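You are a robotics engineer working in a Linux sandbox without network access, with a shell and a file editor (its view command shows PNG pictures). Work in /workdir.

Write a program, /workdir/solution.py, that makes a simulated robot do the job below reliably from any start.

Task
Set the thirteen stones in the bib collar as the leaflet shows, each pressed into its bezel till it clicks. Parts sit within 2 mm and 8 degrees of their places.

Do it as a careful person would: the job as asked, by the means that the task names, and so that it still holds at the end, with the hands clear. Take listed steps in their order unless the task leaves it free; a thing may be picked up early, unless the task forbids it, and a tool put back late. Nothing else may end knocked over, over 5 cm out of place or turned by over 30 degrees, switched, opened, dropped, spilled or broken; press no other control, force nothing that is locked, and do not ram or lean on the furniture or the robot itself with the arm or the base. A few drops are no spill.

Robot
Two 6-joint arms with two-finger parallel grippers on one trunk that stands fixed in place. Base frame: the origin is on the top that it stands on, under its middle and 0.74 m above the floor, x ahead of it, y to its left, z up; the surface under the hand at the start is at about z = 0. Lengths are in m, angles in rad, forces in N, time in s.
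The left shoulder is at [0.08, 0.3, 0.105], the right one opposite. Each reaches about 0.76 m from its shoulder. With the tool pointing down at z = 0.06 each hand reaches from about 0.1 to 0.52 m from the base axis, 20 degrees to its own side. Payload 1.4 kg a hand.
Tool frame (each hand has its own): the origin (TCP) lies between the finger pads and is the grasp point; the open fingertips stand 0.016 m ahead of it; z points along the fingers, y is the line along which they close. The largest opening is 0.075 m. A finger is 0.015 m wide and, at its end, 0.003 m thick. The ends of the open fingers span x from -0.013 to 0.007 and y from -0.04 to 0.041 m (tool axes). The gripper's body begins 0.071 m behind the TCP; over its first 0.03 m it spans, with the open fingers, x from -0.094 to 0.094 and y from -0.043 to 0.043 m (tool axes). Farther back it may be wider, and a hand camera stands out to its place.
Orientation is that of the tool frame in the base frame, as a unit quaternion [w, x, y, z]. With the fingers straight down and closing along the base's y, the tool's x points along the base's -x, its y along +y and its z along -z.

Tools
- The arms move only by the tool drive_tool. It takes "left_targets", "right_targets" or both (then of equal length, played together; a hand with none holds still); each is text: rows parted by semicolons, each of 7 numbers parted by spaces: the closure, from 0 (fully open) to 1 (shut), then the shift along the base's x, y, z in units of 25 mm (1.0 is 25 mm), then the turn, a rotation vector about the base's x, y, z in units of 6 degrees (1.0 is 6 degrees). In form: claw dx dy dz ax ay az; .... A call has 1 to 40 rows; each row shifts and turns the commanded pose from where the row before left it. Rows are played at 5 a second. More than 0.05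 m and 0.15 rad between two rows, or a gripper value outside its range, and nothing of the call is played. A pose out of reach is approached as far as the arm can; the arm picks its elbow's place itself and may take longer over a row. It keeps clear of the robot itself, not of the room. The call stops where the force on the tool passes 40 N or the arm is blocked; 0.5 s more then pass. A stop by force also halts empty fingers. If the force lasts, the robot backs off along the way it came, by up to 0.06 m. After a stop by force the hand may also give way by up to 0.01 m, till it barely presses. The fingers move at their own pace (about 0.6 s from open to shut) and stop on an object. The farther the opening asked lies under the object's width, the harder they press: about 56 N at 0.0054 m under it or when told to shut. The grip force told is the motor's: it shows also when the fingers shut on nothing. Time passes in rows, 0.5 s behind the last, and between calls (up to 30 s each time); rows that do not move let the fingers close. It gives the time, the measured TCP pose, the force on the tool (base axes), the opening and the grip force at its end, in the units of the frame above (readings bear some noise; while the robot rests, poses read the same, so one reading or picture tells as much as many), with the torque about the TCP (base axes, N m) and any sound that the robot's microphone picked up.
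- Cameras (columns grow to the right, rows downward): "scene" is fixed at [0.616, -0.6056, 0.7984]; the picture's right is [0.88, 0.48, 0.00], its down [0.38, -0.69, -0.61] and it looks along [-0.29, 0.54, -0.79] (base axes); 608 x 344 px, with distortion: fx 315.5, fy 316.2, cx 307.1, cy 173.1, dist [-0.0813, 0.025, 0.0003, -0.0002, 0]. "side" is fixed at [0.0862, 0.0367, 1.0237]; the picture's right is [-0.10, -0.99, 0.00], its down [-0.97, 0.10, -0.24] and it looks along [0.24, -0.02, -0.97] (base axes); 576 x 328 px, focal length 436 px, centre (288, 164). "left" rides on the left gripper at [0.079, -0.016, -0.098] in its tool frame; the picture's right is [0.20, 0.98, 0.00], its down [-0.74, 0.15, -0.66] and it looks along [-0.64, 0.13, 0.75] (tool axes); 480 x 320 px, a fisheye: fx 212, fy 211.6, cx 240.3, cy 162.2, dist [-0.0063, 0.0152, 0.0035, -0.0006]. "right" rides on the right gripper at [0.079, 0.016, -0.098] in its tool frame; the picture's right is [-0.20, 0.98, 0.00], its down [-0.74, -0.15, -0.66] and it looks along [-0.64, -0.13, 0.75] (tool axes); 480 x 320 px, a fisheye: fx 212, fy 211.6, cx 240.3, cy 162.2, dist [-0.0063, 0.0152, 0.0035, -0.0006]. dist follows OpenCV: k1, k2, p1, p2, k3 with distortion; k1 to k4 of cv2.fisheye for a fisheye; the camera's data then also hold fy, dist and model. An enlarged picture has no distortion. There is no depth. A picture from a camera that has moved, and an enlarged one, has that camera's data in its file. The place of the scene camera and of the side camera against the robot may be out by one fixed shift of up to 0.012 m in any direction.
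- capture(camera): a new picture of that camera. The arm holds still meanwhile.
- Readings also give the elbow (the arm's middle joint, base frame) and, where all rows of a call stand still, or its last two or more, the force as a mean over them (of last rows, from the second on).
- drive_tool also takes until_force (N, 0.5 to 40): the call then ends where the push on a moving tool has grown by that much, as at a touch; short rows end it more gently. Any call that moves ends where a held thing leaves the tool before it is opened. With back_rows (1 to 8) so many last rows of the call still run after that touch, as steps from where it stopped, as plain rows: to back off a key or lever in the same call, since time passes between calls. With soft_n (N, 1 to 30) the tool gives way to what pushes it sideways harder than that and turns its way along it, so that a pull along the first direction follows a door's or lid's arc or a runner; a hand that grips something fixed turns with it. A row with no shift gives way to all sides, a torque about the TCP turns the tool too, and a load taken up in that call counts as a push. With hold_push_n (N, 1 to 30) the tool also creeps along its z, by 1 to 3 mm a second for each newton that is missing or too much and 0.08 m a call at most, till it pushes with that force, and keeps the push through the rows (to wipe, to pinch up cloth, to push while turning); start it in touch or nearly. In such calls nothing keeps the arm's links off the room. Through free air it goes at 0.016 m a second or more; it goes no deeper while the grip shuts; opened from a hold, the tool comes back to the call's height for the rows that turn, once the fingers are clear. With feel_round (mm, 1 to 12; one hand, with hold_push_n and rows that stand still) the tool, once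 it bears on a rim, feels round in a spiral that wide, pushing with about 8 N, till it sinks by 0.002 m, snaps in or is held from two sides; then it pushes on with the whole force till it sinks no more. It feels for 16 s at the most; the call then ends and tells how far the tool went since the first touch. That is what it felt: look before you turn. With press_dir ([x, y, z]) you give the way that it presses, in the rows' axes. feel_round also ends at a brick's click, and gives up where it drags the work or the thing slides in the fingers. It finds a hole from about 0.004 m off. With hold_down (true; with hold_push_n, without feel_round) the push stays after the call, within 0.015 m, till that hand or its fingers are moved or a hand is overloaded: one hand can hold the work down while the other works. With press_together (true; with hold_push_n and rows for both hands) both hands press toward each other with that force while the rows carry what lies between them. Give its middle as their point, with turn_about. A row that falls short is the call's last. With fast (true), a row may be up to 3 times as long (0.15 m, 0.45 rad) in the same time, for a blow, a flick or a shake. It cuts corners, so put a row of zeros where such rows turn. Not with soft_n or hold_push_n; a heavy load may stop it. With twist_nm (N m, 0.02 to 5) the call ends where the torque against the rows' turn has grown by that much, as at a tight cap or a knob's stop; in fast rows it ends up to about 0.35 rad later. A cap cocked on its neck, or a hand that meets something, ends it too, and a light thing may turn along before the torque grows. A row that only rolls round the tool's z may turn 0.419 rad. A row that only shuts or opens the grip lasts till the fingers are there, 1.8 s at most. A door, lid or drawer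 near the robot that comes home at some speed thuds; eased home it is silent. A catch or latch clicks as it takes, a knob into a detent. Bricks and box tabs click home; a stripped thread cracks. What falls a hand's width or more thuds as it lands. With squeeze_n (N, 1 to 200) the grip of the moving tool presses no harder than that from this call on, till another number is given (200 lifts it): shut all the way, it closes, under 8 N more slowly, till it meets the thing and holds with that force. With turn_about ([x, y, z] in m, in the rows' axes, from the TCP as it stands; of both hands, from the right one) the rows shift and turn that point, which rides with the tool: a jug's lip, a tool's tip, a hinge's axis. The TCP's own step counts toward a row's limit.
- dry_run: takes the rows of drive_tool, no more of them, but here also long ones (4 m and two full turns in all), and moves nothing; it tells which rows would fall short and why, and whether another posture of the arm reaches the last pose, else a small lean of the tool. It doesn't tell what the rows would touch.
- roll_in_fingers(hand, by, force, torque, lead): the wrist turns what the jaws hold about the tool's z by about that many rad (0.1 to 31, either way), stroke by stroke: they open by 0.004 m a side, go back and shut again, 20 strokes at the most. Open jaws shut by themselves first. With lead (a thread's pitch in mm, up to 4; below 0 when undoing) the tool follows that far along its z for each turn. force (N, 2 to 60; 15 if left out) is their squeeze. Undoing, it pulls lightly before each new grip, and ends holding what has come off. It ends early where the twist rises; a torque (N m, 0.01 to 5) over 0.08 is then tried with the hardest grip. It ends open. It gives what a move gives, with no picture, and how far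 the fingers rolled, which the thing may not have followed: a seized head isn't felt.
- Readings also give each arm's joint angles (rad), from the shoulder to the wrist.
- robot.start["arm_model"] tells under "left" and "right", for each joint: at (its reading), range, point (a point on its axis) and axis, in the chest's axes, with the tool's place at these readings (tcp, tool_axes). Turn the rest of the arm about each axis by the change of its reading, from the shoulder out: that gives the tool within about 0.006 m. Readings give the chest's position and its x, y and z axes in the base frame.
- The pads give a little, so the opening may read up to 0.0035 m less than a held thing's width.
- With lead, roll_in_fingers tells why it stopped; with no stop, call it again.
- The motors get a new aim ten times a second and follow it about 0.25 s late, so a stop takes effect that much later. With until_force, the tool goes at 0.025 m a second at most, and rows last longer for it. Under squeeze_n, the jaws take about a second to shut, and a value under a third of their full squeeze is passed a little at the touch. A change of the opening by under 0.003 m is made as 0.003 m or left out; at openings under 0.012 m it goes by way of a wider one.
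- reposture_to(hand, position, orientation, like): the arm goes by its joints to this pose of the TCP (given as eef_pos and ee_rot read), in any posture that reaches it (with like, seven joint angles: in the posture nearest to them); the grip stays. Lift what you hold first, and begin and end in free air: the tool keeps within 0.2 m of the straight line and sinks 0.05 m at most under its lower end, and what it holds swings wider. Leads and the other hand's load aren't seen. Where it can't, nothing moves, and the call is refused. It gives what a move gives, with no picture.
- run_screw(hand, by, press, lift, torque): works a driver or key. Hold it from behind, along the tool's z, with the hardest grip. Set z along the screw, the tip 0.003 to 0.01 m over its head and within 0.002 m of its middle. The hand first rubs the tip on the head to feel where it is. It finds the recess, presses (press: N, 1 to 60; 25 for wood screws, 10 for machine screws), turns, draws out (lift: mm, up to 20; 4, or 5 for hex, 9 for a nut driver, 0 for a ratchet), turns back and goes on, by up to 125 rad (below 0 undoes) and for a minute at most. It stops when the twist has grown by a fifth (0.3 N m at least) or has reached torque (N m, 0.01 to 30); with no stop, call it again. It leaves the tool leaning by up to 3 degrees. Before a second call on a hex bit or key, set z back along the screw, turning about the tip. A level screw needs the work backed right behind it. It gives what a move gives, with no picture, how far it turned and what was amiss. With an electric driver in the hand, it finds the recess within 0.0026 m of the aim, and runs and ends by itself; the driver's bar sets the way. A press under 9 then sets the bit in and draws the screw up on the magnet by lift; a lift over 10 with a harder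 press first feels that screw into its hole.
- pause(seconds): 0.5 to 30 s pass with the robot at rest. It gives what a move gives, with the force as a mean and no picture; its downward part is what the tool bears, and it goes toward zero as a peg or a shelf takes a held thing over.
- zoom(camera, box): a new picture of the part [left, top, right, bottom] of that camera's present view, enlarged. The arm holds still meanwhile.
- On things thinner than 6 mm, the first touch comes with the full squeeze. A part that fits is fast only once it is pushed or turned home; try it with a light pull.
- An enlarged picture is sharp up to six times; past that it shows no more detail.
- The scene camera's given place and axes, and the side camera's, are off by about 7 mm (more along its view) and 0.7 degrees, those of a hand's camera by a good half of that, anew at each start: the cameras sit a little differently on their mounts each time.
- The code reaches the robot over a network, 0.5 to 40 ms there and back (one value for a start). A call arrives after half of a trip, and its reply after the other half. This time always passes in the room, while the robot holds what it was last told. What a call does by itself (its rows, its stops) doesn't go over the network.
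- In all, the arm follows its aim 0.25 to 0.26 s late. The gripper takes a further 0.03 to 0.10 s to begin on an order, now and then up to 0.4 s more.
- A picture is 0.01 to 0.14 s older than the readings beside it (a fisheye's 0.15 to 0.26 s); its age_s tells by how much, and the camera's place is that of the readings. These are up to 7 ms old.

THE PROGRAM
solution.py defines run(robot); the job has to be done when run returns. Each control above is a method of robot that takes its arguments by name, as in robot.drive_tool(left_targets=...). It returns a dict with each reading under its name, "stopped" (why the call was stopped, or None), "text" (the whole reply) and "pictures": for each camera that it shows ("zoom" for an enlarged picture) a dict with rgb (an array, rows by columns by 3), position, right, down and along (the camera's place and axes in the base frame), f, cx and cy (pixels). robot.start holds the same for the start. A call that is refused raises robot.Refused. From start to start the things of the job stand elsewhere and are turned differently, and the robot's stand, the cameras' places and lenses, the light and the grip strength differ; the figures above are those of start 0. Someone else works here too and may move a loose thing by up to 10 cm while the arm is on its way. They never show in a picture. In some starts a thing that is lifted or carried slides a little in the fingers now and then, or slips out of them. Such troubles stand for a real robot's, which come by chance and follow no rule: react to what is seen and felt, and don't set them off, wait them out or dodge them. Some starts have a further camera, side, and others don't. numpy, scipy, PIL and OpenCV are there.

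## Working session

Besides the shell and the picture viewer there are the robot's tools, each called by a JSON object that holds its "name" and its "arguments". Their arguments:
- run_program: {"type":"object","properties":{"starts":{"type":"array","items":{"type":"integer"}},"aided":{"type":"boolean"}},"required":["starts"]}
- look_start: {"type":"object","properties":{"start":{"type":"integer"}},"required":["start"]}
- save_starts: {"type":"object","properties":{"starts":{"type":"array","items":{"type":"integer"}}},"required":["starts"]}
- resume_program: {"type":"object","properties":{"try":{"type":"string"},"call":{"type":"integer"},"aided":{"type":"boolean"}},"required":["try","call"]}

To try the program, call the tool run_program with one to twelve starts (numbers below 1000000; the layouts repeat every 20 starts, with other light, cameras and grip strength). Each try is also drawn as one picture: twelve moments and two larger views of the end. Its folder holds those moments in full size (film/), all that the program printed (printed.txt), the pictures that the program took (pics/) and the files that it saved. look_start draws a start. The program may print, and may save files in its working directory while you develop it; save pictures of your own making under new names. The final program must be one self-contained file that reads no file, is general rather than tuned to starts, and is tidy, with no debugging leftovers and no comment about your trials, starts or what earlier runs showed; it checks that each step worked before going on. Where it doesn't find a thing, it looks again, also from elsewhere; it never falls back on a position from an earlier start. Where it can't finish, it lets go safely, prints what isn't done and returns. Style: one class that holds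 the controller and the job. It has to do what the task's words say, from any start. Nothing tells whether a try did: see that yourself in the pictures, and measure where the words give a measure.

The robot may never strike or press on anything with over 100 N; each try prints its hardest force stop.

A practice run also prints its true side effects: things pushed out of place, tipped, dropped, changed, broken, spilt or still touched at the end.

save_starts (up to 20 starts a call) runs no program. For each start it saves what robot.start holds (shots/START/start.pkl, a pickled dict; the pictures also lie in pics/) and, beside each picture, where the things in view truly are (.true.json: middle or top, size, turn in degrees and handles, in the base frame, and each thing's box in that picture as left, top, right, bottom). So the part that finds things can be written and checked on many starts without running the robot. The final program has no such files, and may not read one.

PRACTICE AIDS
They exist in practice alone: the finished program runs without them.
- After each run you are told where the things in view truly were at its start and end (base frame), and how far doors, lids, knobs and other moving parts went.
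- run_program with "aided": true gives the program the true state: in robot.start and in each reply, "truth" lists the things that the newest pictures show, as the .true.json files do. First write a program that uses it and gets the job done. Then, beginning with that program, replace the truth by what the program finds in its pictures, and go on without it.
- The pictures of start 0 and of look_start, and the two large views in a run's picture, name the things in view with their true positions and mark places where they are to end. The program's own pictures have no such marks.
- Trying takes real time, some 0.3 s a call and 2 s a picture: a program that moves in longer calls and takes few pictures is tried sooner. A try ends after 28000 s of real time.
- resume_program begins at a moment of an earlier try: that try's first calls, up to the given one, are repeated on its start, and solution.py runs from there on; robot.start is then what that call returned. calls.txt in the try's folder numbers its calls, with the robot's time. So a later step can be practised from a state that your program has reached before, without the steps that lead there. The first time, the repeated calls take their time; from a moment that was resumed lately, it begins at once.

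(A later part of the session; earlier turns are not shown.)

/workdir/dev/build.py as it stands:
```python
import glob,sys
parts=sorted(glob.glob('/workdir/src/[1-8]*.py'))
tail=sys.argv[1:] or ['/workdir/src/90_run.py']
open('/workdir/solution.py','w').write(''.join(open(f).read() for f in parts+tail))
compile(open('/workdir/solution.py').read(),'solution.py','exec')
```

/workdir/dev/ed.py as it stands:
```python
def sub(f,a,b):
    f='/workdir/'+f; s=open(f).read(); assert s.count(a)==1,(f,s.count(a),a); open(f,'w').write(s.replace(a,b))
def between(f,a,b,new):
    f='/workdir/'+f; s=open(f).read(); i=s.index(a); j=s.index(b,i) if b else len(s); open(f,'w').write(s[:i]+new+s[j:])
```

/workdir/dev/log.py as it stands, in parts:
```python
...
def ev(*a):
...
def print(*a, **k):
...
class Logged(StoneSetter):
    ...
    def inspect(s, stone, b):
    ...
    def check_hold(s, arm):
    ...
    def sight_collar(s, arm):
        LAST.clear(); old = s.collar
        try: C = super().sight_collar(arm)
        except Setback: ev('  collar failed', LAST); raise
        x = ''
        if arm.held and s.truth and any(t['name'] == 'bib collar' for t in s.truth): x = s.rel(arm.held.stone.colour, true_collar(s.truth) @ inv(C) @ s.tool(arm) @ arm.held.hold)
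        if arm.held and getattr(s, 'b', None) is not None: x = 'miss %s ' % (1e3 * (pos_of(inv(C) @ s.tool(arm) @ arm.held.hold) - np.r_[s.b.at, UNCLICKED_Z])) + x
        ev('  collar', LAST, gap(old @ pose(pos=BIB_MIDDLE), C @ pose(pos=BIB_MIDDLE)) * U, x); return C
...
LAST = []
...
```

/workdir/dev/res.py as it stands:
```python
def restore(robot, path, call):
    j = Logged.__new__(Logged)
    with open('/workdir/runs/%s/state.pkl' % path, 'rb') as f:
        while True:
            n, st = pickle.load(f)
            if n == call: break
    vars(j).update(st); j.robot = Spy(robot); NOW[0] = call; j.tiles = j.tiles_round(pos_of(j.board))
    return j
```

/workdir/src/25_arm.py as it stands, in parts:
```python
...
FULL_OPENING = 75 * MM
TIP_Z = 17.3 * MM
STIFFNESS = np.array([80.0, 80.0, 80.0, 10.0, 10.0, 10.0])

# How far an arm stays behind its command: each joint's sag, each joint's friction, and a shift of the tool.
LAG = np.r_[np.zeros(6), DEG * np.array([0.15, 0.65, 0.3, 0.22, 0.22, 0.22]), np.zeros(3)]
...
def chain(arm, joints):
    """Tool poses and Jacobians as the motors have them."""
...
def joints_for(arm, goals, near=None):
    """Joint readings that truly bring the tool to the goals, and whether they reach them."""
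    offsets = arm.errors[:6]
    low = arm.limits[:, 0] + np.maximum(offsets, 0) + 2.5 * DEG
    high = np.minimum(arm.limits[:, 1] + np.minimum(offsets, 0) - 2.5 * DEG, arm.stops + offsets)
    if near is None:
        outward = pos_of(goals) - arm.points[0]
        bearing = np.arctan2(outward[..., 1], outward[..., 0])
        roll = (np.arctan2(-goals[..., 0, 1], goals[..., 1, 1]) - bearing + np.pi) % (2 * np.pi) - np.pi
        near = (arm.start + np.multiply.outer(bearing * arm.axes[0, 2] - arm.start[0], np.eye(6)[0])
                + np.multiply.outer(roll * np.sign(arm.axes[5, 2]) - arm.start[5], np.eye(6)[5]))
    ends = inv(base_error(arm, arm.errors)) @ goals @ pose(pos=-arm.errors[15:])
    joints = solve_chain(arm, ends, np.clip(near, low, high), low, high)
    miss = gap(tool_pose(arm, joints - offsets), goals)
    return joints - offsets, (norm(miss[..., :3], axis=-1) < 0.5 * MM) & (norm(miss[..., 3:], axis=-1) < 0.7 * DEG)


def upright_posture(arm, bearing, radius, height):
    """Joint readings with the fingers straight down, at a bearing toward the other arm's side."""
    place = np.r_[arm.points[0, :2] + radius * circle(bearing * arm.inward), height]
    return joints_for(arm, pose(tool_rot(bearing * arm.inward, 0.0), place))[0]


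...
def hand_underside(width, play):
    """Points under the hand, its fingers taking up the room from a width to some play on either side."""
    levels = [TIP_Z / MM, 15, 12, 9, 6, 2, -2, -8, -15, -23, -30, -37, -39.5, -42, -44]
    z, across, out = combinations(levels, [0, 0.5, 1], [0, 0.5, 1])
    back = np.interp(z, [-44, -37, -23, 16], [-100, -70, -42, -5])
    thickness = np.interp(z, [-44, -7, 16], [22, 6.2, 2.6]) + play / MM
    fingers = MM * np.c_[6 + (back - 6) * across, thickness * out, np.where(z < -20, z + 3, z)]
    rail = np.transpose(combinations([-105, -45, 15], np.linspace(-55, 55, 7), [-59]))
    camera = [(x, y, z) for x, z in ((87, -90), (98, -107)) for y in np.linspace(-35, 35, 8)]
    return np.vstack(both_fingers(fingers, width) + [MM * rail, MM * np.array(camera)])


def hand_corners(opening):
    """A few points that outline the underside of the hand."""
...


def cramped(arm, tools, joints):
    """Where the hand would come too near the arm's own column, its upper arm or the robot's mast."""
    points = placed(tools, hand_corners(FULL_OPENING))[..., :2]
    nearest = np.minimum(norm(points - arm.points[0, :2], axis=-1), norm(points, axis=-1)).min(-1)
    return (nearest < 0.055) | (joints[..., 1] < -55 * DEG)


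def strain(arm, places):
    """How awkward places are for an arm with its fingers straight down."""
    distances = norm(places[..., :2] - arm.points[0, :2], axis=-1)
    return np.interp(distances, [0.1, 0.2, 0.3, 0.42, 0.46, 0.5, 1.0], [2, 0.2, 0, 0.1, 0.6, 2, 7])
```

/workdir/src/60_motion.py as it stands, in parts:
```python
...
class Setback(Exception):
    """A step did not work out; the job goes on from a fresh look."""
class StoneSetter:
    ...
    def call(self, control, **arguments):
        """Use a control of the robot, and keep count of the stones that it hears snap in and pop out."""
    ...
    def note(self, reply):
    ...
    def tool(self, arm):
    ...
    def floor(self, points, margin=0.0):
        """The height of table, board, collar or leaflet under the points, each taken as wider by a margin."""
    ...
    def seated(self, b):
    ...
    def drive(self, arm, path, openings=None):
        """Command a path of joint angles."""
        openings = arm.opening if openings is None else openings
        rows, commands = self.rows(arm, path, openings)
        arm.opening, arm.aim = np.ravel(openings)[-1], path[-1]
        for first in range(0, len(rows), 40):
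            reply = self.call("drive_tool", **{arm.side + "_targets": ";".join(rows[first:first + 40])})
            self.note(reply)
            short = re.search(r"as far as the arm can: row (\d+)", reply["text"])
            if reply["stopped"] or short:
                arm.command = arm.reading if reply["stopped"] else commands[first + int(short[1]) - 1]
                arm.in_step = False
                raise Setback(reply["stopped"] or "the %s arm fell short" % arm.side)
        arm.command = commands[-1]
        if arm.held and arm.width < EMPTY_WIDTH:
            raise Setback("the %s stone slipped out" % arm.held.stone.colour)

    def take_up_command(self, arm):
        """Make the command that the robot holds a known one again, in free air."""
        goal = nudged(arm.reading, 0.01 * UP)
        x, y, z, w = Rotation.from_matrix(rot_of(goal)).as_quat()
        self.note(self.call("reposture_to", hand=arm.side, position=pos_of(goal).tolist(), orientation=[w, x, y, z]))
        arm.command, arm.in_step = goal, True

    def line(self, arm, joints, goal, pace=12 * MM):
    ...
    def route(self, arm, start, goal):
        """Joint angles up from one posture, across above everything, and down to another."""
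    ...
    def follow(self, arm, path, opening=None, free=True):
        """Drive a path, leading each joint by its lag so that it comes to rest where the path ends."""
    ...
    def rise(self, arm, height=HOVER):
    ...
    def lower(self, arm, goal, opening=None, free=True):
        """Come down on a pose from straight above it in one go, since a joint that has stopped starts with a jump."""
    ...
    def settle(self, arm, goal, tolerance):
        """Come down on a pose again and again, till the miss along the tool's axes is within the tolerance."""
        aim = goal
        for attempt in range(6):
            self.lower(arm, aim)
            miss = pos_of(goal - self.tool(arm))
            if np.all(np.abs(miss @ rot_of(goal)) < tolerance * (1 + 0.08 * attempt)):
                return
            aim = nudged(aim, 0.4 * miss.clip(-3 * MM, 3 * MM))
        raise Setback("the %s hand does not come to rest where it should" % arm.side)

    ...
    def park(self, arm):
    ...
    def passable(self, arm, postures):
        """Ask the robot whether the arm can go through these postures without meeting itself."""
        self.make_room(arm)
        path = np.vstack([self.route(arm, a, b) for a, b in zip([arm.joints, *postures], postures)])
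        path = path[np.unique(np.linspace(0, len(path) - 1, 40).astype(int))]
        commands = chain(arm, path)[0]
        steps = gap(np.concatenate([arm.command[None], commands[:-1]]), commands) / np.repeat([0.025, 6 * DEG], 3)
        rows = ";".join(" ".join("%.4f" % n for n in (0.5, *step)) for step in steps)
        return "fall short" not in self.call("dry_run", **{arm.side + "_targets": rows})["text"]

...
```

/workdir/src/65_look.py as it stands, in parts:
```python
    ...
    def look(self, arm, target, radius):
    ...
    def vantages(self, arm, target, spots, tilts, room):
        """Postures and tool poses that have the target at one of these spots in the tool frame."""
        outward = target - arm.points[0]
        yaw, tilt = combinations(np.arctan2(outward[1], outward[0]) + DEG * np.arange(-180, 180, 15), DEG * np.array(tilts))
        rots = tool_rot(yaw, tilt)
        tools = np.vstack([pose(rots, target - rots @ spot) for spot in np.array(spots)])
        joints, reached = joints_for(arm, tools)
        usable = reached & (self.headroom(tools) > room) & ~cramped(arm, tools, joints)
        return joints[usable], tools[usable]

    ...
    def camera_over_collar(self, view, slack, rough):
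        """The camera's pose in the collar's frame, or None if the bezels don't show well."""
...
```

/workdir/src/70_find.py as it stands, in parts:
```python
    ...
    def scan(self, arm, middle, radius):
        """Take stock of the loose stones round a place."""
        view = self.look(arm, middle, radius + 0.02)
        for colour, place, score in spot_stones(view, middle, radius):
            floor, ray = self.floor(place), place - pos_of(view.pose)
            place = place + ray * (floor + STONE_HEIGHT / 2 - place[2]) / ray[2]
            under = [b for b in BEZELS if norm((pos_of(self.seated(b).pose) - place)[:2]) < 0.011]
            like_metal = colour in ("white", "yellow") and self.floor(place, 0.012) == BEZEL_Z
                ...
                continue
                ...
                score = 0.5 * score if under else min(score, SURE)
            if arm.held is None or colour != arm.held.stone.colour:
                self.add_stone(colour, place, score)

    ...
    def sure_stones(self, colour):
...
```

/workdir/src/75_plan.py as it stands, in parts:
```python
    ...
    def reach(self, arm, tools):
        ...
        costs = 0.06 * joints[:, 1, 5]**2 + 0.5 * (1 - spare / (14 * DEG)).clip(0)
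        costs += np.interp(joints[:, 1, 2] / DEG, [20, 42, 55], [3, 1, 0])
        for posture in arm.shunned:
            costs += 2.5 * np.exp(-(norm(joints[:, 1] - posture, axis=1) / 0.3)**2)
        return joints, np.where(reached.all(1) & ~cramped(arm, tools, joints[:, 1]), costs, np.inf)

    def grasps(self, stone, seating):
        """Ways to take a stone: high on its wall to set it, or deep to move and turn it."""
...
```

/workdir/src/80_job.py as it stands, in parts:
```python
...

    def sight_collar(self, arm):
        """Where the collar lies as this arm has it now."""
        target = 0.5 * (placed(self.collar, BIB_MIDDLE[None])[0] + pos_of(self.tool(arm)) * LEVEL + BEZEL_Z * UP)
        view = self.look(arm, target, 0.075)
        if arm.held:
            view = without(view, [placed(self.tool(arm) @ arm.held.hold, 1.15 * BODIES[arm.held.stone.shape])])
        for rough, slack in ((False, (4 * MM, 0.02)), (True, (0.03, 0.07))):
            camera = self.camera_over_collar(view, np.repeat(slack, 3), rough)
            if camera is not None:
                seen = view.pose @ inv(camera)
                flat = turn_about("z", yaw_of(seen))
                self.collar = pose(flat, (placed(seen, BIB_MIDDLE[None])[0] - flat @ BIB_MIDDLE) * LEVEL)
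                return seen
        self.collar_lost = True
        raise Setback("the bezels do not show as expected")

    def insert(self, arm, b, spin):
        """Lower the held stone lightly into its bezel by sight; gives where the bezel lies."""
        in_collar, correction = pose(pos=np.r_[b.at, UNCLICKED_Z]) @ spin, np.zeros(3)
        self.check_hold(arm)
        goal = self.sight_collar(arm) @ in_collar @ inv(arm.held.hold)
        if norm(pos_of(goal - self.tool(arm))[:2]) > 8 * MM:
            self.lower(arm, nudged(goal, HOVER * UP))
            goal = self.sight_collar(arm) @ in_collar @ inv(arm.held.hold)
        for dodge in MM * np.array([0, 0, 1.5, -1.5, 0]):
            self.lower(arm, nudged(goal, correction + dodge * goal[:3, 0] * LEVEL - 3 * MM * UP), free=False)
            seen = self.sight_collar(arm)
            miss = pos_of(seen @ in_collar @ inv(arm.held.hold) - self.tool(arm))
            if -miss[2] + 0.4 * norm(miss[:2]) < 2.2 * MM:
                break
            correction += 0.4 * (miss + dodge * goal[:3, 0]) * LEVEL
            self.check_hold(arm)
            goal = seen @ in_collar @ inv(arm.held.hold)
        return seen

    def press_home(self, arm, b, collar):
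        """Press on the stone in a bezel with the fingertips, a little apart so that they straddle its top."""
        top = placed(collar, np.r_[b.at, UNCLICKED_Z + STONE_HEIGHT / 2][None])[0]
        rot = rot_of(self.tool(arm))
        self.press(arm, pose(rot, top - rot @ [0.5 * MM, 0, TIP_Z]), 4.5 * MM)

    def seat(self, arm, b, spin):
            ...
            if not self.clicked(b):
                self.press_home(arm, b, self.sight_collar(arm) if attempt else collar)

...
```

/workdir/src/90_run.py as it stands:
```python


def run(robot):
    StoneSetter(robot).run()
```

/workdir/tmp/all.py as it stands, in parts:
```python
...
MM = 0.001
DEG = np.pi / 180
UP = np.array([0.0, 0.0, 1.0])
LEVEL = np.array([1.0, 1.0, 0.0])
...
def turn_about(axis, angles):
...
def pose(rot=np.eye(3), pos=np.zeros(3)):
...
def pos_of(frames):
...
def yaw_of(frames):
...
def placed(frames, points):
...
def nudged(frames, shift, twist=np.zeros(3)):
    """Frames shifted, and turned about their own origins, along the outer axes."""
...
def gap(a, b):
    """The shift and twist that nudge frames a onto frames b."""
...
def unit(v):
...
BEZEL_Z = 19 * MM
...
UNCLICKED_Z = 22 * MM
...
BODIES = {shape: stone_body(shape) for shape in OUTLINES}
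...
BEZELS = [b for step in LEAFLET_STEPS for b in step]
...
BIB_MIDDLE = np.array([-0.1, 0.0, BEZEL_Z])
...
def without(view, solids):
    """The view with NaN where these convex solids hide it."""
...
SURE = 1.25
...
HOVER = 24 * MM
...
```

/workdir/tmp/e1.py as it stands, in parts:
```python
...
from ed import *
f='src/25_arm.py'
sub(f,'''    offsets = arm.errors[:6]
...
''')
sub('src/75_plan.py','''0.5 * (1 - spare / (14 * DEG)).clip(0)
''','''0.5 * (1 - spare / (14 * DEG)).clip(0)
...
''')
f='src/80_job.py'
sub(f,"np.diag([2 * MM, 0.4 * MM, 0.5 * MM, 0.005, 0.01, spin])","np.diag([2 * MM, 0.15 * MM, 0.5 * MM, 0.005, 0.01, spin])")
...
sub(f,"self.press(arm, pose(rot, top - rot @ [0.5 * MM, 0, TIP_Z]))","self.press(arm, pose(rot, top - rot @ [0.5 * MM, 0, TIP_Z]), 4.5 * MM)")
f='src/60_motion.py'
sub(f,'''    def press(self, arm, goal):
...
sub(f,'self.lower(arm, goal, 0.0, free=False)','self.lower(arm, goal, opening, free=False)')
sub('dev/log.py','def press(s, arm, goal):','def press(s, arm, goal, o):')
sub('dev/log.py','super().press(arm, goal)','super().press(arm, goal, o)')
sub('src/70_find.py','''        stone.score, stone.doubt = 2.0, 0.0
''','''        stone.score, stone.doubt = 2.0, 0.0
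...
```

```bash
cd /workdir; cat > tmp/e.py <<'E'
exec(open('/workdir/dev/ed.py').read())
A='src/25_arm.py'
sub(A,"""STIFFNESS = np.array([80.0, 80.0, 80.0, 10.0, 10.0, 10.0])
""","""STIFFNESS = np.array([80.0, 80.0, 80.0, 10.0, 10.0, 10.0])
LEAST_ELBOW = 38 * DEG  # any straighter, and the joints' friction reads as a large force
""")
sub(A,"""    low = arm.limits[:, 0] + np.maximum(offsets, 0) + 2.5 * DEG
""","""    low = arm.limits[:, 0] + np.maximum(offsets, 0) + 2.5 * DEG
    low[2] = LEAST_ELBOW
""")
sub(A,"""def upright_posture(arm, bearing, radius, height):""","""def column(arm):
    \"\"\"Where the arm's first axis stands.\"\"\"
    return arm.points[0, :2] + arm.errors[6:8]


def upright_posture(arm, bearing, radius, height):""")
sub(A,"np.r_[arm.points[0, :2] + radius","np.r_[column(arm) + radius")
sub(A,"""def cramped(arm, tools, joints):""","""def cramped(arm, joints):""")
sub(A,"points = placed(tools, hand_corners(FULL_OPENING))[..., :2]","points = placed(chain(arm, joints)[0], hand_corners(FULL_OPENING))[..., :2]")
sub(A,"norm(places[..., :2] - arm.points[0, :2], axis=-1)","norm(places[..., :2] - column(arm), axis=-1)")
sub(A,"""    back = np.interp(z, [-44, -37, -23, 16], [-100, -70, -42, -5])
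""","""    back = np.interp(z, [-44, -37, -23, 16], [-100, -70, -42, -8.5])
""")
sub(A,"MM * np.c_[6 + (back - 6) * across, thickness * out, np.where(z < -20, z + 3, z)]","MM * np.c_[7.5 + (back - 7.5) * across, thickness * out, np.where(z < -20, z + 5, z)]")
sub('src/65_look.py',"~cramped(arm, tools, joints)","~cramped(arm, joints)")
P='src/75_plan.py'
sub(P,"~cramped(arm, tools, joints[:, 1])","~cramped(arm, joints[:, 1])")
sub(P,"np.interp(joints[:, 1, 2] / DEG, [20, 42, 55], [3, 1, 0])","np.interp(joints[:, 1, 2], [LEAST_ELBOW, 55 * DEG], [1.2, 0])")
M='src/60_motion.py'
sub(M,"""        self.note(self.call("reposture_to", hand=arm.side, position=pos_of(goal).tolist(), orientation=[w, x, y, z]))
        arm.command, arm.in_step = goal, True
""","""        reply = self.call("reposture_to", hand=arm.side, position=pos_of(goal).tolist(), orientation=[w, x, y, z])
        self.note(reply)
        arm.command, arm.in_step = arm.reading if reply["stopped"] else goal, not reply["stopped"]
        if reply["stopped"]:
            raise Setback(reply["stopped"])
""")
sub(M,"""        raise Setback("the %s hand does not come to rest where it should" % arm.side)""",
"""        arm.in_step = False
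        raise Setback("the %s hand does not come to rest where it should" % arm.side)""")
F='src/70_find.py'
between(F,"            under = [b for b in BEZELS","            if arm.held is None or colour","""            seats = {b.number: pos_of(self.seated(b).pose) for b in BEZELS}
            under = {n for n, seat in seats.items() if norm(np.cross(unit(ray), seat - place)) < 0.011}
            like_metal = colour in ("white", "yellow") and self.floor(place, 0.012) == BEZEL_Z
            if floor > BEZEL_Z or under & self.filled or (score < 0.95 and not like_metal):
                continue
            if like_metal:
                score = 0.5 * score if under else min(score, SURE)
""")
J='src/80_job.py'
between(J,"    def sight_collar(self, arm):","    def press_home","""    def sight_collar(self, arm):
        \"\"\"Where the collar lies as this arm has it now; None if too little of it shows.\"\"\"
        target = 0.5 * (placed(self.collar, BIB_MIDDLE[None])[0] + pos_of(self.tool(arm)) * LEVEL + BEZEL_Z * UP)
        view = self.look(arm, target, 0.075)
        if arm.held:
            view = without(view, [placed(self.tool(arm) @ arm.held.hold, 1.15 * BODIES[arm.held.stone.shape])])
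        for rough, slack in ((False, (4 * MM, 0.02)), (True, (0.03, 0.07))):
            camera = self.camera_over_collar(view, np.repeat(slack, 3), rough)
            if camera is not None:
                seen = view.pose @ inv(camera)
                flat = turn_about("z", yaw_of(seen))
                self.collar = pose(flat, (placed(seen, BIB_MIDDLE[None])[0] - flat @ BIB_MIDDLE) * LEVEL)
                return seen
        return None

    def locate_collar(self, arm):
        \"\"\"Sight the collar, from higher up if need be.\"\"\"
        for _ in range(3):
            seen = self.sight_collar(arm)
            if seen is not None:
                return seen
            self.rise(arm)
        self.collar_lost = True
        raise Setback("the bezels do not show as expected")

    def insert(self, arm, b, spin):
        \"\"\"Lower the held stone lightly into its bezel by sight; gives where the collar lies.\"\"\"
        in_collar, correction = pose(pos=np.r_[b.at, UNCLICKED_Z]) @ spin, np.zeros(3)
        self.check_hold(arm)
        seen = self.locate_collar(arm)
        goal = seen @ in_collar @ inv(arm.held.hold)
        if norm(pos_of(goal - self.tool(arm))[:2]) > 8 * MM:
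            self.lower(arm, nudged(goal, HOVER * UP))
            seen = self.locate_collar(arm)
        for dodge in MM * np.array([0, 0, 1.5, -1.5, 0]):
            goal = seen @ in_collar @ inv(arm.held.hold)
            self.lower(arm, nudged(goal, correction + dodge * goal[:3, 0] * LEVEL - 3 * MM * UP), free=False)
            closer = self.sight_collar(arm)
            seen = seen if closer is None else closer
            miss = pos_of(seen @ in_collar @ inv(arm.held.hold) - self.tool(arm))
            if -miss[2] + 0.4 * norm(miss[:2]) < 2.2 * MM:
                break
            correction += 0.4 * (miss + dodge * goal[:3, 0]) * LEVEL
            self.check_hold(arm)
        return seen

""")
sub(J,"self.sight_collar(arm) if attempt else collar","self.locate_collar(arm) if attempt else collar")
sub('dev/log.py',"""        try: C = super().sight_collar(arm)
        except Setback: ev('  collar failed', LAST); raise
""","""        C = super().sight_collar(arm)
        if C is None: ev('  collar failed', LAST); return C
""")
E
python3 tmp/e.py; sed -n '200,260p' runs/023_start13/events.txt | cut -c1-130 | grep -v dry_run | head -30
cat > dev/d5.py <<'E'
def run(robot):
    j = restore(robot, '023_start13', 602); b = BEZELS[12]; j.b = b
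    st = j.sure_stones('purple')[0]; j.inspect(st, b); L, R = j.arms
    def test(arm, q):
        path = np.vstack([j.route(arm, a, c) for a, c in zip([arm.joints, *q], q)])
        path = path[np.unique(np.linspace(0, len(path) - 1, 40).astype(int))]
        commands = chain(arm, path)[0]
        steps = gap(np.concatenate([arm.command[None], commands[:-1]]), commands) / np.repeat([0.025, 6 * DEG], 3)
        rows = ";".join(" ".join("%.4f" % n for n in (0.5, *step)) for step in steps)
        t = robot.dry_run(**{arm.side + "_targets": rows})["text"]
        m = re.findall(r"row (\d+): the arm would meet the (\w+)[^;]*; short by ([\d.]+)", t)
        return 'ok' if 'fall short' not in t else (len(path), m[0], m[-1][2]) if m else t[:80]
    globals()['cramped'] = lambda arm, q: np.zeros(q.shape[:-1], bool)
    G = sorted(j.grasps(st, False), key=lambda g: g.cost); seen = set(); H = []
    for g in G:
        k = (g.arm.side, round(np.degrees(np.arcsin(-g.tool[2, 0]))), round(np.degrees(yaw_of(g.tool))))
        if k not in seen: seen.add(k); H.append((k, g))
    j.park(L); j.park(R)
    for k, g in H:
        if g.arm is R: ev('G', k, '%.2f' % g.cost, np.degrees(g.postures[1]).round(), test(R, g.postures))
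    for bearing, radius, height in ((-12, .21, .16), (-45, .25, .2), (-80, .25, .2), (-80, .35, .2)):
        j.follow(R, j.route(R, R.joints, upright_posture(R, bearing * DEG, radius, height)))
        for k, g in H:
            if g.arm is L: ev('P', bearing, radius, k, '%.2f' % g.cost, np.degrees(g.postures[1]).round(), test(L, g.postures))
E
python3 dev/build.py dev/log.py dev/res.py dev/d5.py
```

```text
619 958 PRINT trying again: the robot is in its own way at the purple stone
626 964  inspect [ 143.2 -305.3    6. ] tilt 0 worth [0.89] err [-5.8 -9.3  0. ] yaw -0 truetilt 0
631 967  pick left deep tilt 50 w 19.4 level True cost 3.47 [ 73.  52.  61.  28.  54. -36.]
634 977    ! drive_tool None ['row 4 (row 4: the arm would meet the other arm; short by 0.005 m and 0.0 rad)']
634 977   picked w 29.1 sup [0.93] off [0. 0. 0.]
634 977 PRINT trying again: the left arm fell short
645 992  inspect [ 143.1 -304.9    6. ] tilt 0 worth [0.89] err [-5.9 -8.9  0. ] yaw -0 truetilt 0
654 995 PRINT trying again: the robot is in its own way at the purple stone
661 1001  inspect [ 143.3 -305.     6. ] tilt 0 worth [0.89] err [-5.7 -9.   0. ] yaw -0 truetilt 0
670 1004 PRINT trying again: the robot is in its own way at the purple stone
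677 1011  inspect [ 143.6 -305.3    6. ] tilt 0 worth [0.9] err [-5.4 -9.3  0. ] yaw -0 truetilt 0
686 1014 PRINT trying again: the robot is in its own way at the purple stone
693 1020  inspect [ 143.3 -304.8    6. ] tilt 0 worth [0.9] err [-5.7 -8.8  0. ] yaw -0 truetilt 0
702 1024 PRINT trying again: the robot is in its own way at the purple stone
709 1030  inspect [ 143.3 -305.2    6. ] tilt 0 worth [0.9] err [-5.7 -9.2  0. ] yaw -0 truetilt 0
```

{"name": "resume_program", "arguments": {"try": "023_start13", "call": 602, "aided": true}}

```text
start 13: the program crashed; ended at 951 s after 2 calls; force stops 0; side effects: none; picture: runs/024_start13/film.png
truly, at the start (base frame, m): teal round stone middle [0.419, -0.246, 0.018], turned 86.0 degrees; teal round stone middle [0.431, 0.104, 0.018], turned 100.0 degrees; teal round stone middle [0.49, -0.298, 0.018], turned -179.0 degrees; teal round stone middle [0.28, 0.231, 0.006], turned 59.0 degrees; red round stone middle [0.359, -0.474, 0.006], turned 44.0 degrees; red round stone middle [0.364, -0.321, 0.018], turned 43.0 degrees; yellow round stone middle [0.482, 0.008, 0.018], turned 88.0 degrees; purple hexagon stone middle [0.149, -0.296, 0.006], turned -121.0 degrees; green drop stone middle [0.312, 0.081, 0.018], turned 61.0 degrees; white oval stone middle [0.445, 0.161, 0.018], turned 44.0 degrees; white oval stone middle [0.197, 0.067, 0.006], turned -19.0 degrees; blue square stone middle [0.344, -0.432, 0.018], turned -81.0 degrees; blue square stone middle [0.193, -0.177, 0.006], turned 151.0 degrees; beige project board middle [0.365, -0.12, 0.009], turned -90.0 degrees; bib collar middle [0.378, -0.12, 0.015], turned -90.0 degrees; leaflet middle [0.636, -0.069, 0.133],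 turned -91.0 degrees
truly, at the end (base frame, m): teal round stone middle [0.35, -0.09, 0.021], turned 111.0 degrees; teal round stone middle [0.393, -0.046, 0.021], turned -79.0 degrees; teal round stone middle [0.35, -0.152, 0.021], turned 118.0 degrees; teal round stone middle [0.393, -0.196, 0.021], turned -34.0 degrees; red round stone middle [0.367, -0.178, 0.021], turned 129.0 degrees; red round stone middle [0.367, -0.064, 0.021], turned 50.0 degrees; yellow round stone middle [0.344, -0.121, 0.021], turned 98.0 degrees; purple hexagon stone middle [0.149, -0.296, 0.006], turned -121.0 degrees; green drop stone middle [0.28, -0.121, 0.021], turned -91.0 degrees; white oval stone middle [0.315, -0.087, 0.021], turned 93.0 degrees; white oval stone middle [0.315, -0.155, 0.021], turned -90.0 degrees; blue square stone middle [0.333, -0.184, 0.021], turned -90.0 degrees; blue square stone middle [0.333, -0.058, 0.021], turned 0.0 degrees; bib collar middle [0.378, -0.121, 0.015], turned -90.0 degrees; beige project board middle [0.365, -0.12, 0.009], turned -90.0 degrees
Traceback (most recent call last):
  File "solution.py", line 1794, in run
    st = j.sure_stones('purple')[0]; j.inspect(st, b); L, R = j.arms
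                                     ~~~~~~~~~^^^^^^^
  File "solution.py", line 1737, in inspect
    try: arm = super().inspect(stone, b)
               ~~~~~~~~~~~~~~~^^^^^^^^^^
  File "solution.py", line 1358, in inspect
    arm = next((arm for arm in arms if self.view_stone(arm, stone, 25 * DEG, [])), None)
  File "solution.py", line 1358, in <genexpr>
    arm = next((arm for arm in arms if self.view_stone(arm, stone, 25 * DEG, [])), None)
                                       ~~~~~~~~~~~~~~~^^^^^^^^^^^^^^^^^^^^^^^^^^
  File "solution.py", line 1349, in view_stone
    return self.go_to_best(arm, postures, costs, FULL_OPENING)
           ~~~~~~~~~~~~~~~^^^^^^^^^^^^^^^^^^^^^^^^^^^^^^^^^^^^
  File "solution.py", line 1169, in go_to_best
    self.travel(arm, postures[best], opening)
    ~~~~~~~~~~~^^^^^^^^^^^^^^^^^^^^^^^^^^^^^^
  File "solution.py", line 1134, in travel
    self.follow(arm, self.route(arm, arm.joints, goal), opening)
    ~~~~~~~~~~~^^^^^^^^^^^^^^^^^^^^^^^^^^^^^^^^^^^^^^^^^^^^^^^^^
  File "solution.py", line 1749, in follow
    q = arm.joints.copy(); super().follow(arm, path, opening, free)
                           ~~~~~~~~~~~~~~^^^^^^^^^^^^^^^^^^^^^^^^^^
  File "solution.py", line 1075, in follow
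    self.drive(arm, np.vstack([path, path[-1]]) + joint_lag(arm, ways[1:]), opening)
    ~~~~~~~~~~^^^^^^^^^^^^^^^^^^^^^^^^^^^^^^^^^^^^^^^^^^^^^^^^^^^^^^^^^^^^^^^^^^^^^^
  File "solution.py", line 1027, in drive
    raise Setback(reply["stopped"] or "the %s arm fell short" % arm.side)
<run_path>.Setback: stopped in row 14 (right hand): the arm was blocked (arm near the robot's body); the commanded pose is now the measured one
```

```bash
cd /workdir; cat runs/024_start13/events.txt | cut -c1-250; ls runs/024_start13/film; python3 - <<'E'
import cv2,glob
f=sorted(glob.glob('/workdir/runs/024_start13/film/*'))[-1]; im=cv2.imread(f); print(im.shape); cv2.imwrite('/workdir/tmp/m.png',im)
E
```

```text
604 951    ! drive_tool stopped in row 14 (right hand): the arm was blocked (arm near the robot's body); the commanded pose is now the measured one []
604 951  inspect [ 146.4 -307.1    6. ] tilt 0 worth [] err [ -2.6 -11.1   0. ] yaw -29 truetilt 0
00_0s.png
01_29s.png
02_80s.png
03_111s.png
04_170s.png
05_218s.png
06_312s.png
07_389s.png
08_535s.png
09_666s.png
10_872s.png
11_951s.png
(400, 640, 3)
```

View /workdir/runs/024_start13/film.png

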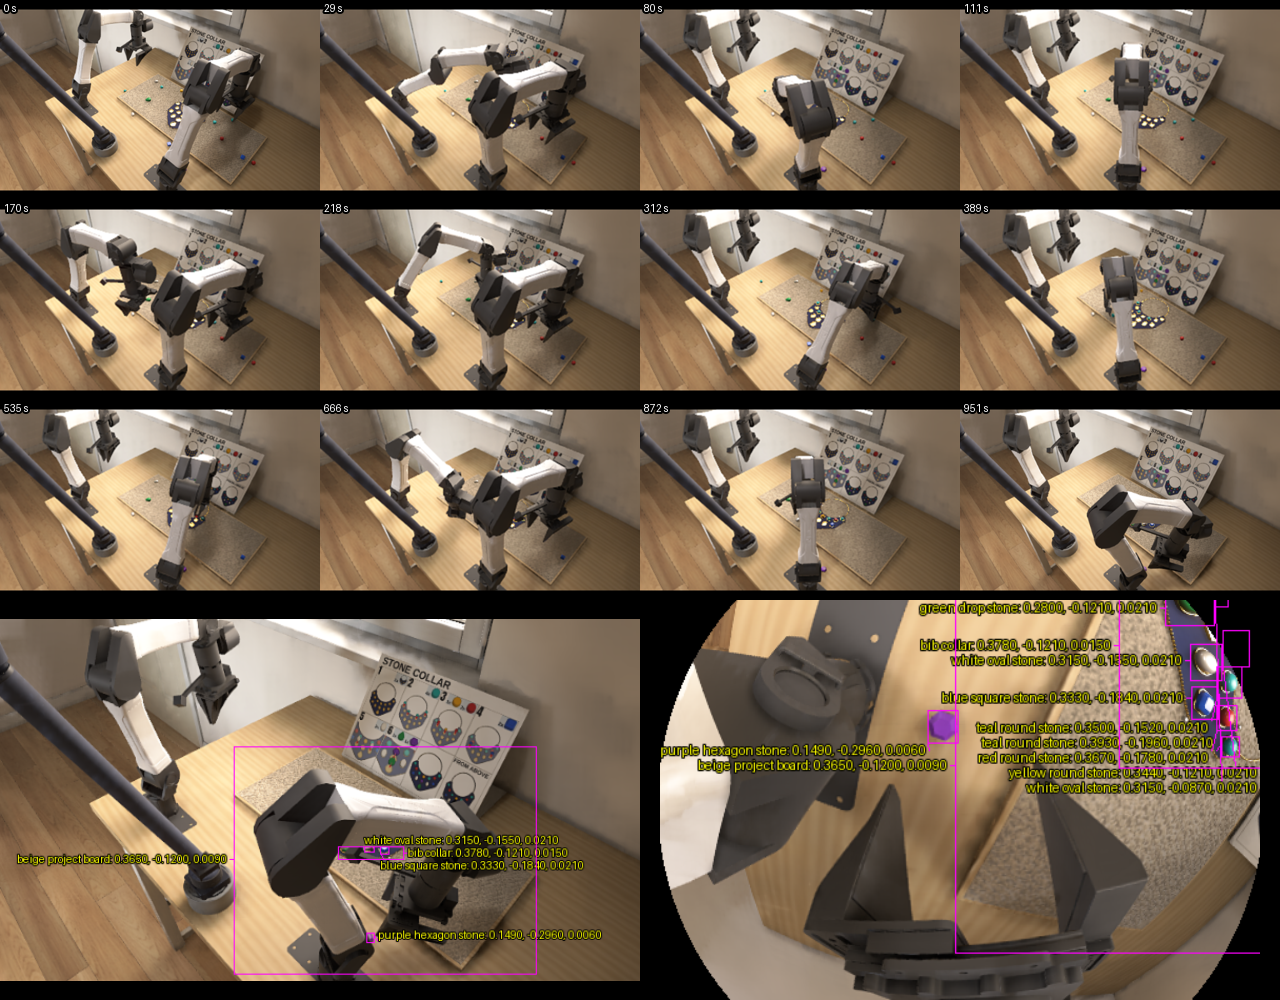

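```bash
cd /workdir; python3 - <<'E'
exec(open('/workdir/dev/ed.py').read())
sub('dev/d5.py',"j.inspect(st, b); ","st.floor = 0.; st.pose = pose(turn_about('z', -31 * DEG), [.143, -.305, .006]); ")
E
python3 dev/build.py dev/log.py dev/res.py dev/d5.py
```

```text
(no output)
```

{"name": "resume_program", "arguments": {"try": "023_start13", "call": 602}}

```text
start 13: the program ran to its end; ended at 962 s after 112 calls; force stops 0; side effects: none; picture: runs/025_start13/film.png
truly, at the start (base frame, m): teal round stone middle [0.419, -0.246, 0.018], turned 86.0 degrees; teal round stone middle [0.431, 0.104, 0.018], turned 100.0 degrees; teal round stone middle [0.49, -0.298, 0.018], turned -179.0 degrees; teal round stone middle [0.28, 0.231, 0.006], turned 59.0 degrees; red round stone middle [0.359, -0.474, 0.006], turned 44.0 degrees; red round stone middle [0.364, -0.321, 0.018], turned 43.0 degrees; yellow round stone middle [0.482, 0.008, 0.018], turned 88.0 degrees; purple hexagon stone middle [0.149, -0.296, 0.006], turned -121.0 degrees; green drop stone middle [0.312, 0.081, 0.018], turned 61.0 degrees; white oval stone middle [0.445, 0.161, 0.018], turned 44.0 degrees; white oval stone middle [0.197, 0.067, 0.006], turned -19.0 degrees; blue square stone middle [0.344, -0.432, 0.018], turned -81.0 degrees; blue square stone middle [0.193, -0.177, 0.006], turned 151.0 degrees; beige project board middle [0.365, -0.12, 0.009], turned -90.0 degrees; bib collar middle [0.378, -0.12, 0.015], turned -90.0 degrees; leaflet middle [0.636, -0.069, 0.133], turned -91.0 degrees
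truly, at the end (base frame, m): teal round stone middle [0.35, -0.09, 0.021], turned 111.0 degrees; teal round stone middle [0.393, -0.046, 0.021], turned -79.0 degrees; teal round stone middle [0.35, -0.152, 0.021], turned 118.0 degrees; teal round stone middle [0.393, -0.196, 0.021], turned -34.0 degrees; red round stone middle [0.367, -0.178, 0.021], turned 129.0 degrees; red round stone middle [0.367, -0.064, 0.021], turned 50.0 degrees; yellow round stone middle [0.344, -0.121, 0.021], turned 98.0 degrees; purple hexagon stone middle [0.149, -0.296, 0.006], turned -121.0 degrees; green drop stone middle [0.28, -0.121, 0.021], turned -91.0 degrees; white oval stone middle [0.315, -0.087, 0.021], turned 93.0 degrees; white oval stone middle [0.315, -0.155, 0.021], turned -90.0 degrees; blue square stone middle [0.333, -0.184, 0.021], turned -90.0 degrees; blue square stone middle [0.333, -0.058, 0.021], turned 0.0 degrees
```

```bash
cd /workdir; cut -c1-130 runs/025_start13/events.txt | cut -d' ' -f3- | head -90
```

```text
G ('right', 0, 179) 0.00 [  1. -27. 150.  59.  90.   2.] (14, ('5', 'robot', '0.024'), '0.024')
G ('right', 0, -121) 0.03 [ 20. -32. 152.  62.  90. -39.] (22, ('15', 'robot', '0.013'), '0.013')
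G ('right', 0, 119) 0.03 [-17. -33. 152.  62.  90.  43.] (18, ('10', 'robot', '0.003'), '0.003')
G ('right', -10, 179) 0.09 [  1. -14. 145.  61.  90.   1.] (14, ('5', 'robot', '0.011'), '0.011')
G ('right', 10, 179) 0.09 [  2. -42. 154.  59.  91.   2.] (14, ('4', 'robot', '0.005'), '0.005')
G ('right', -10, -121) 0.11 [ 28. -20. 148.  62.  95. -32.] (22, ('16', 'robot', '0.008'), '0.008')
G ('right', -10, 119) 0.11 [-26. -21. 149.  62.  85.  34.] (18, ('16', 'robot', '0.012'), '0.012')
G ('right', 10, -121) 0.13 [  9. -42. 154.  63.  82. -50.] (22, ('12', 'robot', '0.005'), '0.005')
G ('right', 10, 119) 0.14 [ -4. -42. 154.  64.  98.  56.] (18, ('9', 'robot', '0.01'), '0.01')
G ('right', -18, 179) 0.16 [  1.  -4. 140.  64.  90.   1.] (14, ('6', 'robot', '0.008'), '0.008')
G ('right', -18, -121) 0.17 [ 32. -10. 145.  63.  98. -27.] (22, ('16', 'robot', '0.01'), '0.01')
G ('right', -18, 119) 0.17 [-30. -11. 146.  63.  82.  29.] ok
G ('right', 20, 179) 0.17 [  3. -58. 158.  62.  91.   4.] (15, ('5', 'robot', '0.025'), '0.025')
G ('right', -24, 179) 0.21 [  1.   3. 137.  66.  89.   1.] (14, ('7', 'robot', '0.006'), '0.006')
G ('right', -10, -61) 0.22 [ 52. -41. 157.  69.  98. -68.] (32, ('21', 'robot', '0.004'), '0.004')
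G ('right', -24, -121) 0.22 [ 34.  -3. 142.  64.  99. -24.] (22, ('16', 'robot', '0.008'), '0.008')
G ('right', -24, 119) 0.22 [-33.  -4. 144.  64.  80.  26.] ok
G ('right', -18, -61) 0.22 [ 64. -33. 157.  67. 104. -55.] (32, ('21', 'robot', '0.003'), '0.003')
G ('right', 0, -61) 0.24 [ 31. -45. 156.  71.  89. -88.] (32, ('21', 'robot', '0.005'), '0.005')
G ('right', -24, -61) 0.25 [ 71. -25. 157.  66. 107. -46.] (33, ('21', 'robot', '0.003'), '0.003')
G ('right', 20, -121) 0.26 [ -9. -49. 156.  67.  72. -67.] (22, ('11', 'robot', '0.003'), '0.003')
G ('right', 20, 119) 0.27 [ 14. -47. 155.  68. 109.  74.] (19, ('9', 'robot', '0.007'), '0.007')
G ('right', -10, 59) 0.28 [-49. -44. 158.  70.  82.  72.] (29, ('17', 'robot', '0.006'), '0.006')
G ('right', -24, 59) 0.28 [-70. -28. 158.  67.  73.  48.] (29, ('16', 'robot', '0.005'), '0.005')
G ('right', -18, 59) 0.28 [-63. -36. 158.  69.  76.  57.] (29, ('17', 'robot', '0.007'), '0.007')
G ('right', 0, 59) 0.30 [-26. -47. 157.  72.  91.  94.] (29, ('17', 'robot', '0.005'), '0.005')
G ('right', 30, 179) 0.33 [  6. -76. 161.  67.  94.   6.] (15, ('5', 'robot', '0.032'), '0.032')
G ('right', -28, -61) 0.35 [ 74. -20. 156.  65. 109. -43.] (33, ('21', 'robot', '0.003'), '0.003')
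G ('right', -28, 59) 0.36 [-74. -23. 158.  66.  71.  44.] (29, ('16', 'robot', '0.006'), '0.006')
G ('right', 10, -61) 0.52 [  10.  -42.  154.   73.   80. -110.] (32, ('21', 'robot', '0.005'), '0.005')
G ('right', 30, -121) 0.57 [-31. -47. 156.  73.  61. -91.] (23, ('12', 'robot', '0.011'), '0.011')
G ('right', 0, -151) 0.61 [ 11. -28. 150.  60.  90. -18.] (17, ('7', 'robot', '0.015'), '0.015')
G ('right', 0, 149) 0.61 [ -8. -29. 151.  60.  90.  22.] (14, ('13', 'robot', '0.003'), '0.003')
G ('right', 30, 119) 0.62 [ 36. -44. 155.  73. 119.  97.] (20, ('10', 'robot', '0.01'), '0.01')
G ('right', 0, -91) 0.67 [ 28. -38. 154.  65.  90. -62.] (27, ('20', 'robot', '0.013'), '0.013')
G ('right', 0, 89) 0.68 [-24. -39. 155.  66.  91.  66.] (23, ('14', 'robot', '0.005'), '0.005')
G ('right', -10, -151) 0.69 [ 15. -15. 145.  61.  92. -15.] (17, ('7', 'robot', '0.004'), '0.004')
G ('right', -10, 149) 0.69 [-12. -16. 146.  61.  87.  18.] ok
G ('right', 10, -151) 0.70 [  6. -42. 154.  60.  86. -24.] (17, ('7', 'robot', '0.022'), '0.022')
G ('right', 10, 149) 0.70 [ -1. -42. 154.  61.  95.  29.] (14, ('6', 'robot', '0.01'), '0.01')
G ('right', 10, 59) 0.73 [ -5. -42. 154.  74.  99. 115.] (29, ('18', 'robot', '0.006'), '0.006')
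G ('right', -10, -91) 0.73 [ 40. -28. 152.  64.  97. -49.] (27, ('20', 'robot', '0.008'), '0.008')
G ('right', -10, 89) 0.74 [-38. -30. 154.  65.  83.  52.] (23, ('14', 'robot', '0.005'), '0.005')
G ('right', -18, -151) 0.76 [ 16.  -5. 141.  63.  94. -13.] (17, ('8', 'robot', '0.005'), '0.005')
G ('right', -18, 149) 0.76 [-15.  -6. 142.  63.  85.  15.] ok
G ('right', -18, -91) 0.79 [ 48. -19. 151.  63. 101. -41.] (27, ('21', 'robot', '0.008'), '0.008')
G ('right', -18, 89) 0.79 [-46. -21. 152.  64.  78.  43.] (24, ('15', 'robot', '0.004'), '0.004')
G ('right', 20, -151) 0.79 [ -4. -56. 157.  63.  79. -32.] (17, ('6', 'robot', '0.008'), '0.008')
G ('right', 20, 149) 0.80 [ 10. -55. 157.  64. 103.  39.] (15, ('6', 'robot', '0.011'), '0.011')
G ('right', 10, -91) 0.81 [ 10. -42. 154.  68.  80. -79.] (27, ('18', 'robot', '0.003'), '0.003')
G ('right', -24, -151) 0.81 [ 17.   2. 138.  65.  95. -11.] (18, ('11', 'robot', '0.013'), '0.013')
G ('right', -24, 149) 0.81 [-16.   1. 139.  65.  84.  13.] ok
G ('right', -24, -91) 0.83 [ 52. -12. 149.  63. 104. -36.] ok
G ('right', -24, 89) 0.84 [-51. -14. 151.  63.  76.  38.] (24, ('17', 'robot', '0.013'), '0.013')
G ('right', 10, 89) 0.86 [ -6. -42. 154.  69. 100.  85.] (23, ('14', 'robot', '0.005'), '0.005')
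G ('right', 30, -151) 0.91 [-24. -66. 160.  69.  67. -49.] (18, ('7', 'robot', '0.018'), '0.018')
G ('right', 30, 149) 0.93 [ 32. -62. 159.  70. 116.  59.] (16, ('6', 'robot', '0.004'), '0.004')
G ('right', -28, -91) 0.94 [ 54.  -7. 148.  63. 105. -33.] ok
G ('right', -28, 89) 0.94 [-53.  -9. 150.  63.  74.  35.] (24, ('17', 'robot', '0.013'), '0.013')
G ('right', 20, -91) 1.10 [  -9.  -40.  154.   72.   71. -100.] (27, ('20', 'robot', '0.013'), '0.013')
G ('right', 20, 89) 1.15 [ 14. -39. 153.  73. 109. 105.] (24, ('17', 'robot', '0.013'), '0.013')
G ('right', -10, -31) 1.17 [ 57. -58. 160.  78.  99. -92.] (38, ('22', 'robot', '0.006'), '0.006')
G ('right', -24, -31) 1.17 [ 96. -44. 163.  76. 108. -52.] (38, ('21', 'robot', '0.005'), '0.005')
G ('right', -18, -31) 1.18 [ 82. -52. 162.  78. 106. -67.] (38, ('22', 'robot', '0.005'), '0.005')
G ('right', -28, -31) 1.23 [101. -38. 164.  74. 110. -45.] (38, ('20', 'robot', '0.004'), '0.004')
G ('right', -10, 29) 1.27 [-51. -62. 161.  81.  81.  99.] (33, ('18', 'robot', '0.007'), '0.007')
G ('right', -28, 29) 1.35 [-105.  -41.  165.   77.   72.   42.] (34, ('17', 'robot', '0.008'), '0.008')
G ('right', 38, -121) 1.47 [ -47.  -40.  157.   77.   55. -111.] (23, ('12', 'robot', '0.011'), '0.011')
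G ('right', 38, 119) 1.53 [ 51. -36. 155.  77. 124. 115.] (23, ('10', 'robot', '0.01'), '0.01')
G ('right', 38, -151) 1.85 [-48. -65. 161.  77.  54. -75.] (20, ('9', 'robot', '0.016'), '0.016')
G ('right', 38, 149) 1.91 [ 55. -59. 160.  77. 127.  84.] (18, ('8', 'robot', '0.015'), '0.015')
P -12 0.21 ('left', 44, 119) 0.96 [ 84.  50.  66.  24. 105.  17.] (34, ('25', 'other', '0.012'), '0.012')
P -12 0.21 ('left', 50, 119) 1.02 [ 85.  46.  76.  12. 107.  16.] (34, ('25', 'other', '0.009'), '0.009')
P -12 0.21 ('left', 38, 119) 1.06 [ 84.  55.  53.  38. 102.  18.] (34, ('22', 'other', '0.018'), '0.018')
P -12 0.21 ('left', 44, 59) 1.29 [ 75.  57.  51.  40.  58. -37.] (34, ('27', 'other', '0.003'), '0.003')
P -12 0.21 ('left', 38, 89) 1.49 [80. 53. 57. 34. 82. -9.] (34, ('23', 'other', '0.005'), '0.005')
P -12 0.21 ('left', 44, 89) 1.56 [79. 48. 69. 21. 81. -9.] (34, ('27', 'other', '0.013'), '0.013')
P -12 0.21 ('left', 50, 89) 1.61 [79. 44. 80.  8. 79. -8.] (34, ('27', 'other', '0.005'), '0.005')
P -12 0.21 ('left', 50, 59) 2.12 [ 73.  52.  62.  28.  54. -35.] ok
P -12 0.21 ('left', 50, 149) 2.21 [ 90.  60.  47.  43. 130.  46.] (34, ('21', 'other', '0.011'), '0.011')
P -45 0.25 ('left', 44, 119) 0.96 [ 84.  50.  66.  24. 105.  17.] (34, ('25', 'other', '0.006'), '0.006')
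P -45 0.25 ('left', 50, 119) 1.02 [ 85.  46.  76.  12. 107.  16.] (34, ('27', 'other', '0.013'), '0.013')
P -45 0.25 ('left', 38, 119) 1.06 [ 84.  55.  53.  38. 102.  18.] (34, ('25', 'other', '0.007'), '0.007')
P -45 0.25 ('left', 44, 59) 1.29 [ 75.  57.  51.  40.  58. -37.] ok
P -45 0.25 ('left', 38, 89) 1.49 [80. 53. 57. 34. 82. -9.] (34, ('27', 'other', '0.007'), '0.007')
P -45 0.25 ('left', 44, 89) 1.56 [79. 48. 69. 21. 81. -9.] (34, ('28', 'other', '0.01'), '0.01')
P -45 0.25 ('left', 50, 89) 1.61 [79. 44. 80.  8. 79. -8.] ok
P -45 0.25 ('left', 50, 59) 2.12 [ 73.  52.  62.  28.  54. -35.] ok
P -45 0.25 ('left', 50, 149) 2.21 [ 90.  60.  47.  43. 130.  46.] (34, ('22', 'other', '0.011'), '0.011')
P -80 0.25 ('left', 44, 119) 0.96 [ 84.  50.  66.  24. 105.  17.] (34, ('28', 'robot', '0.003'), '0.003')
```

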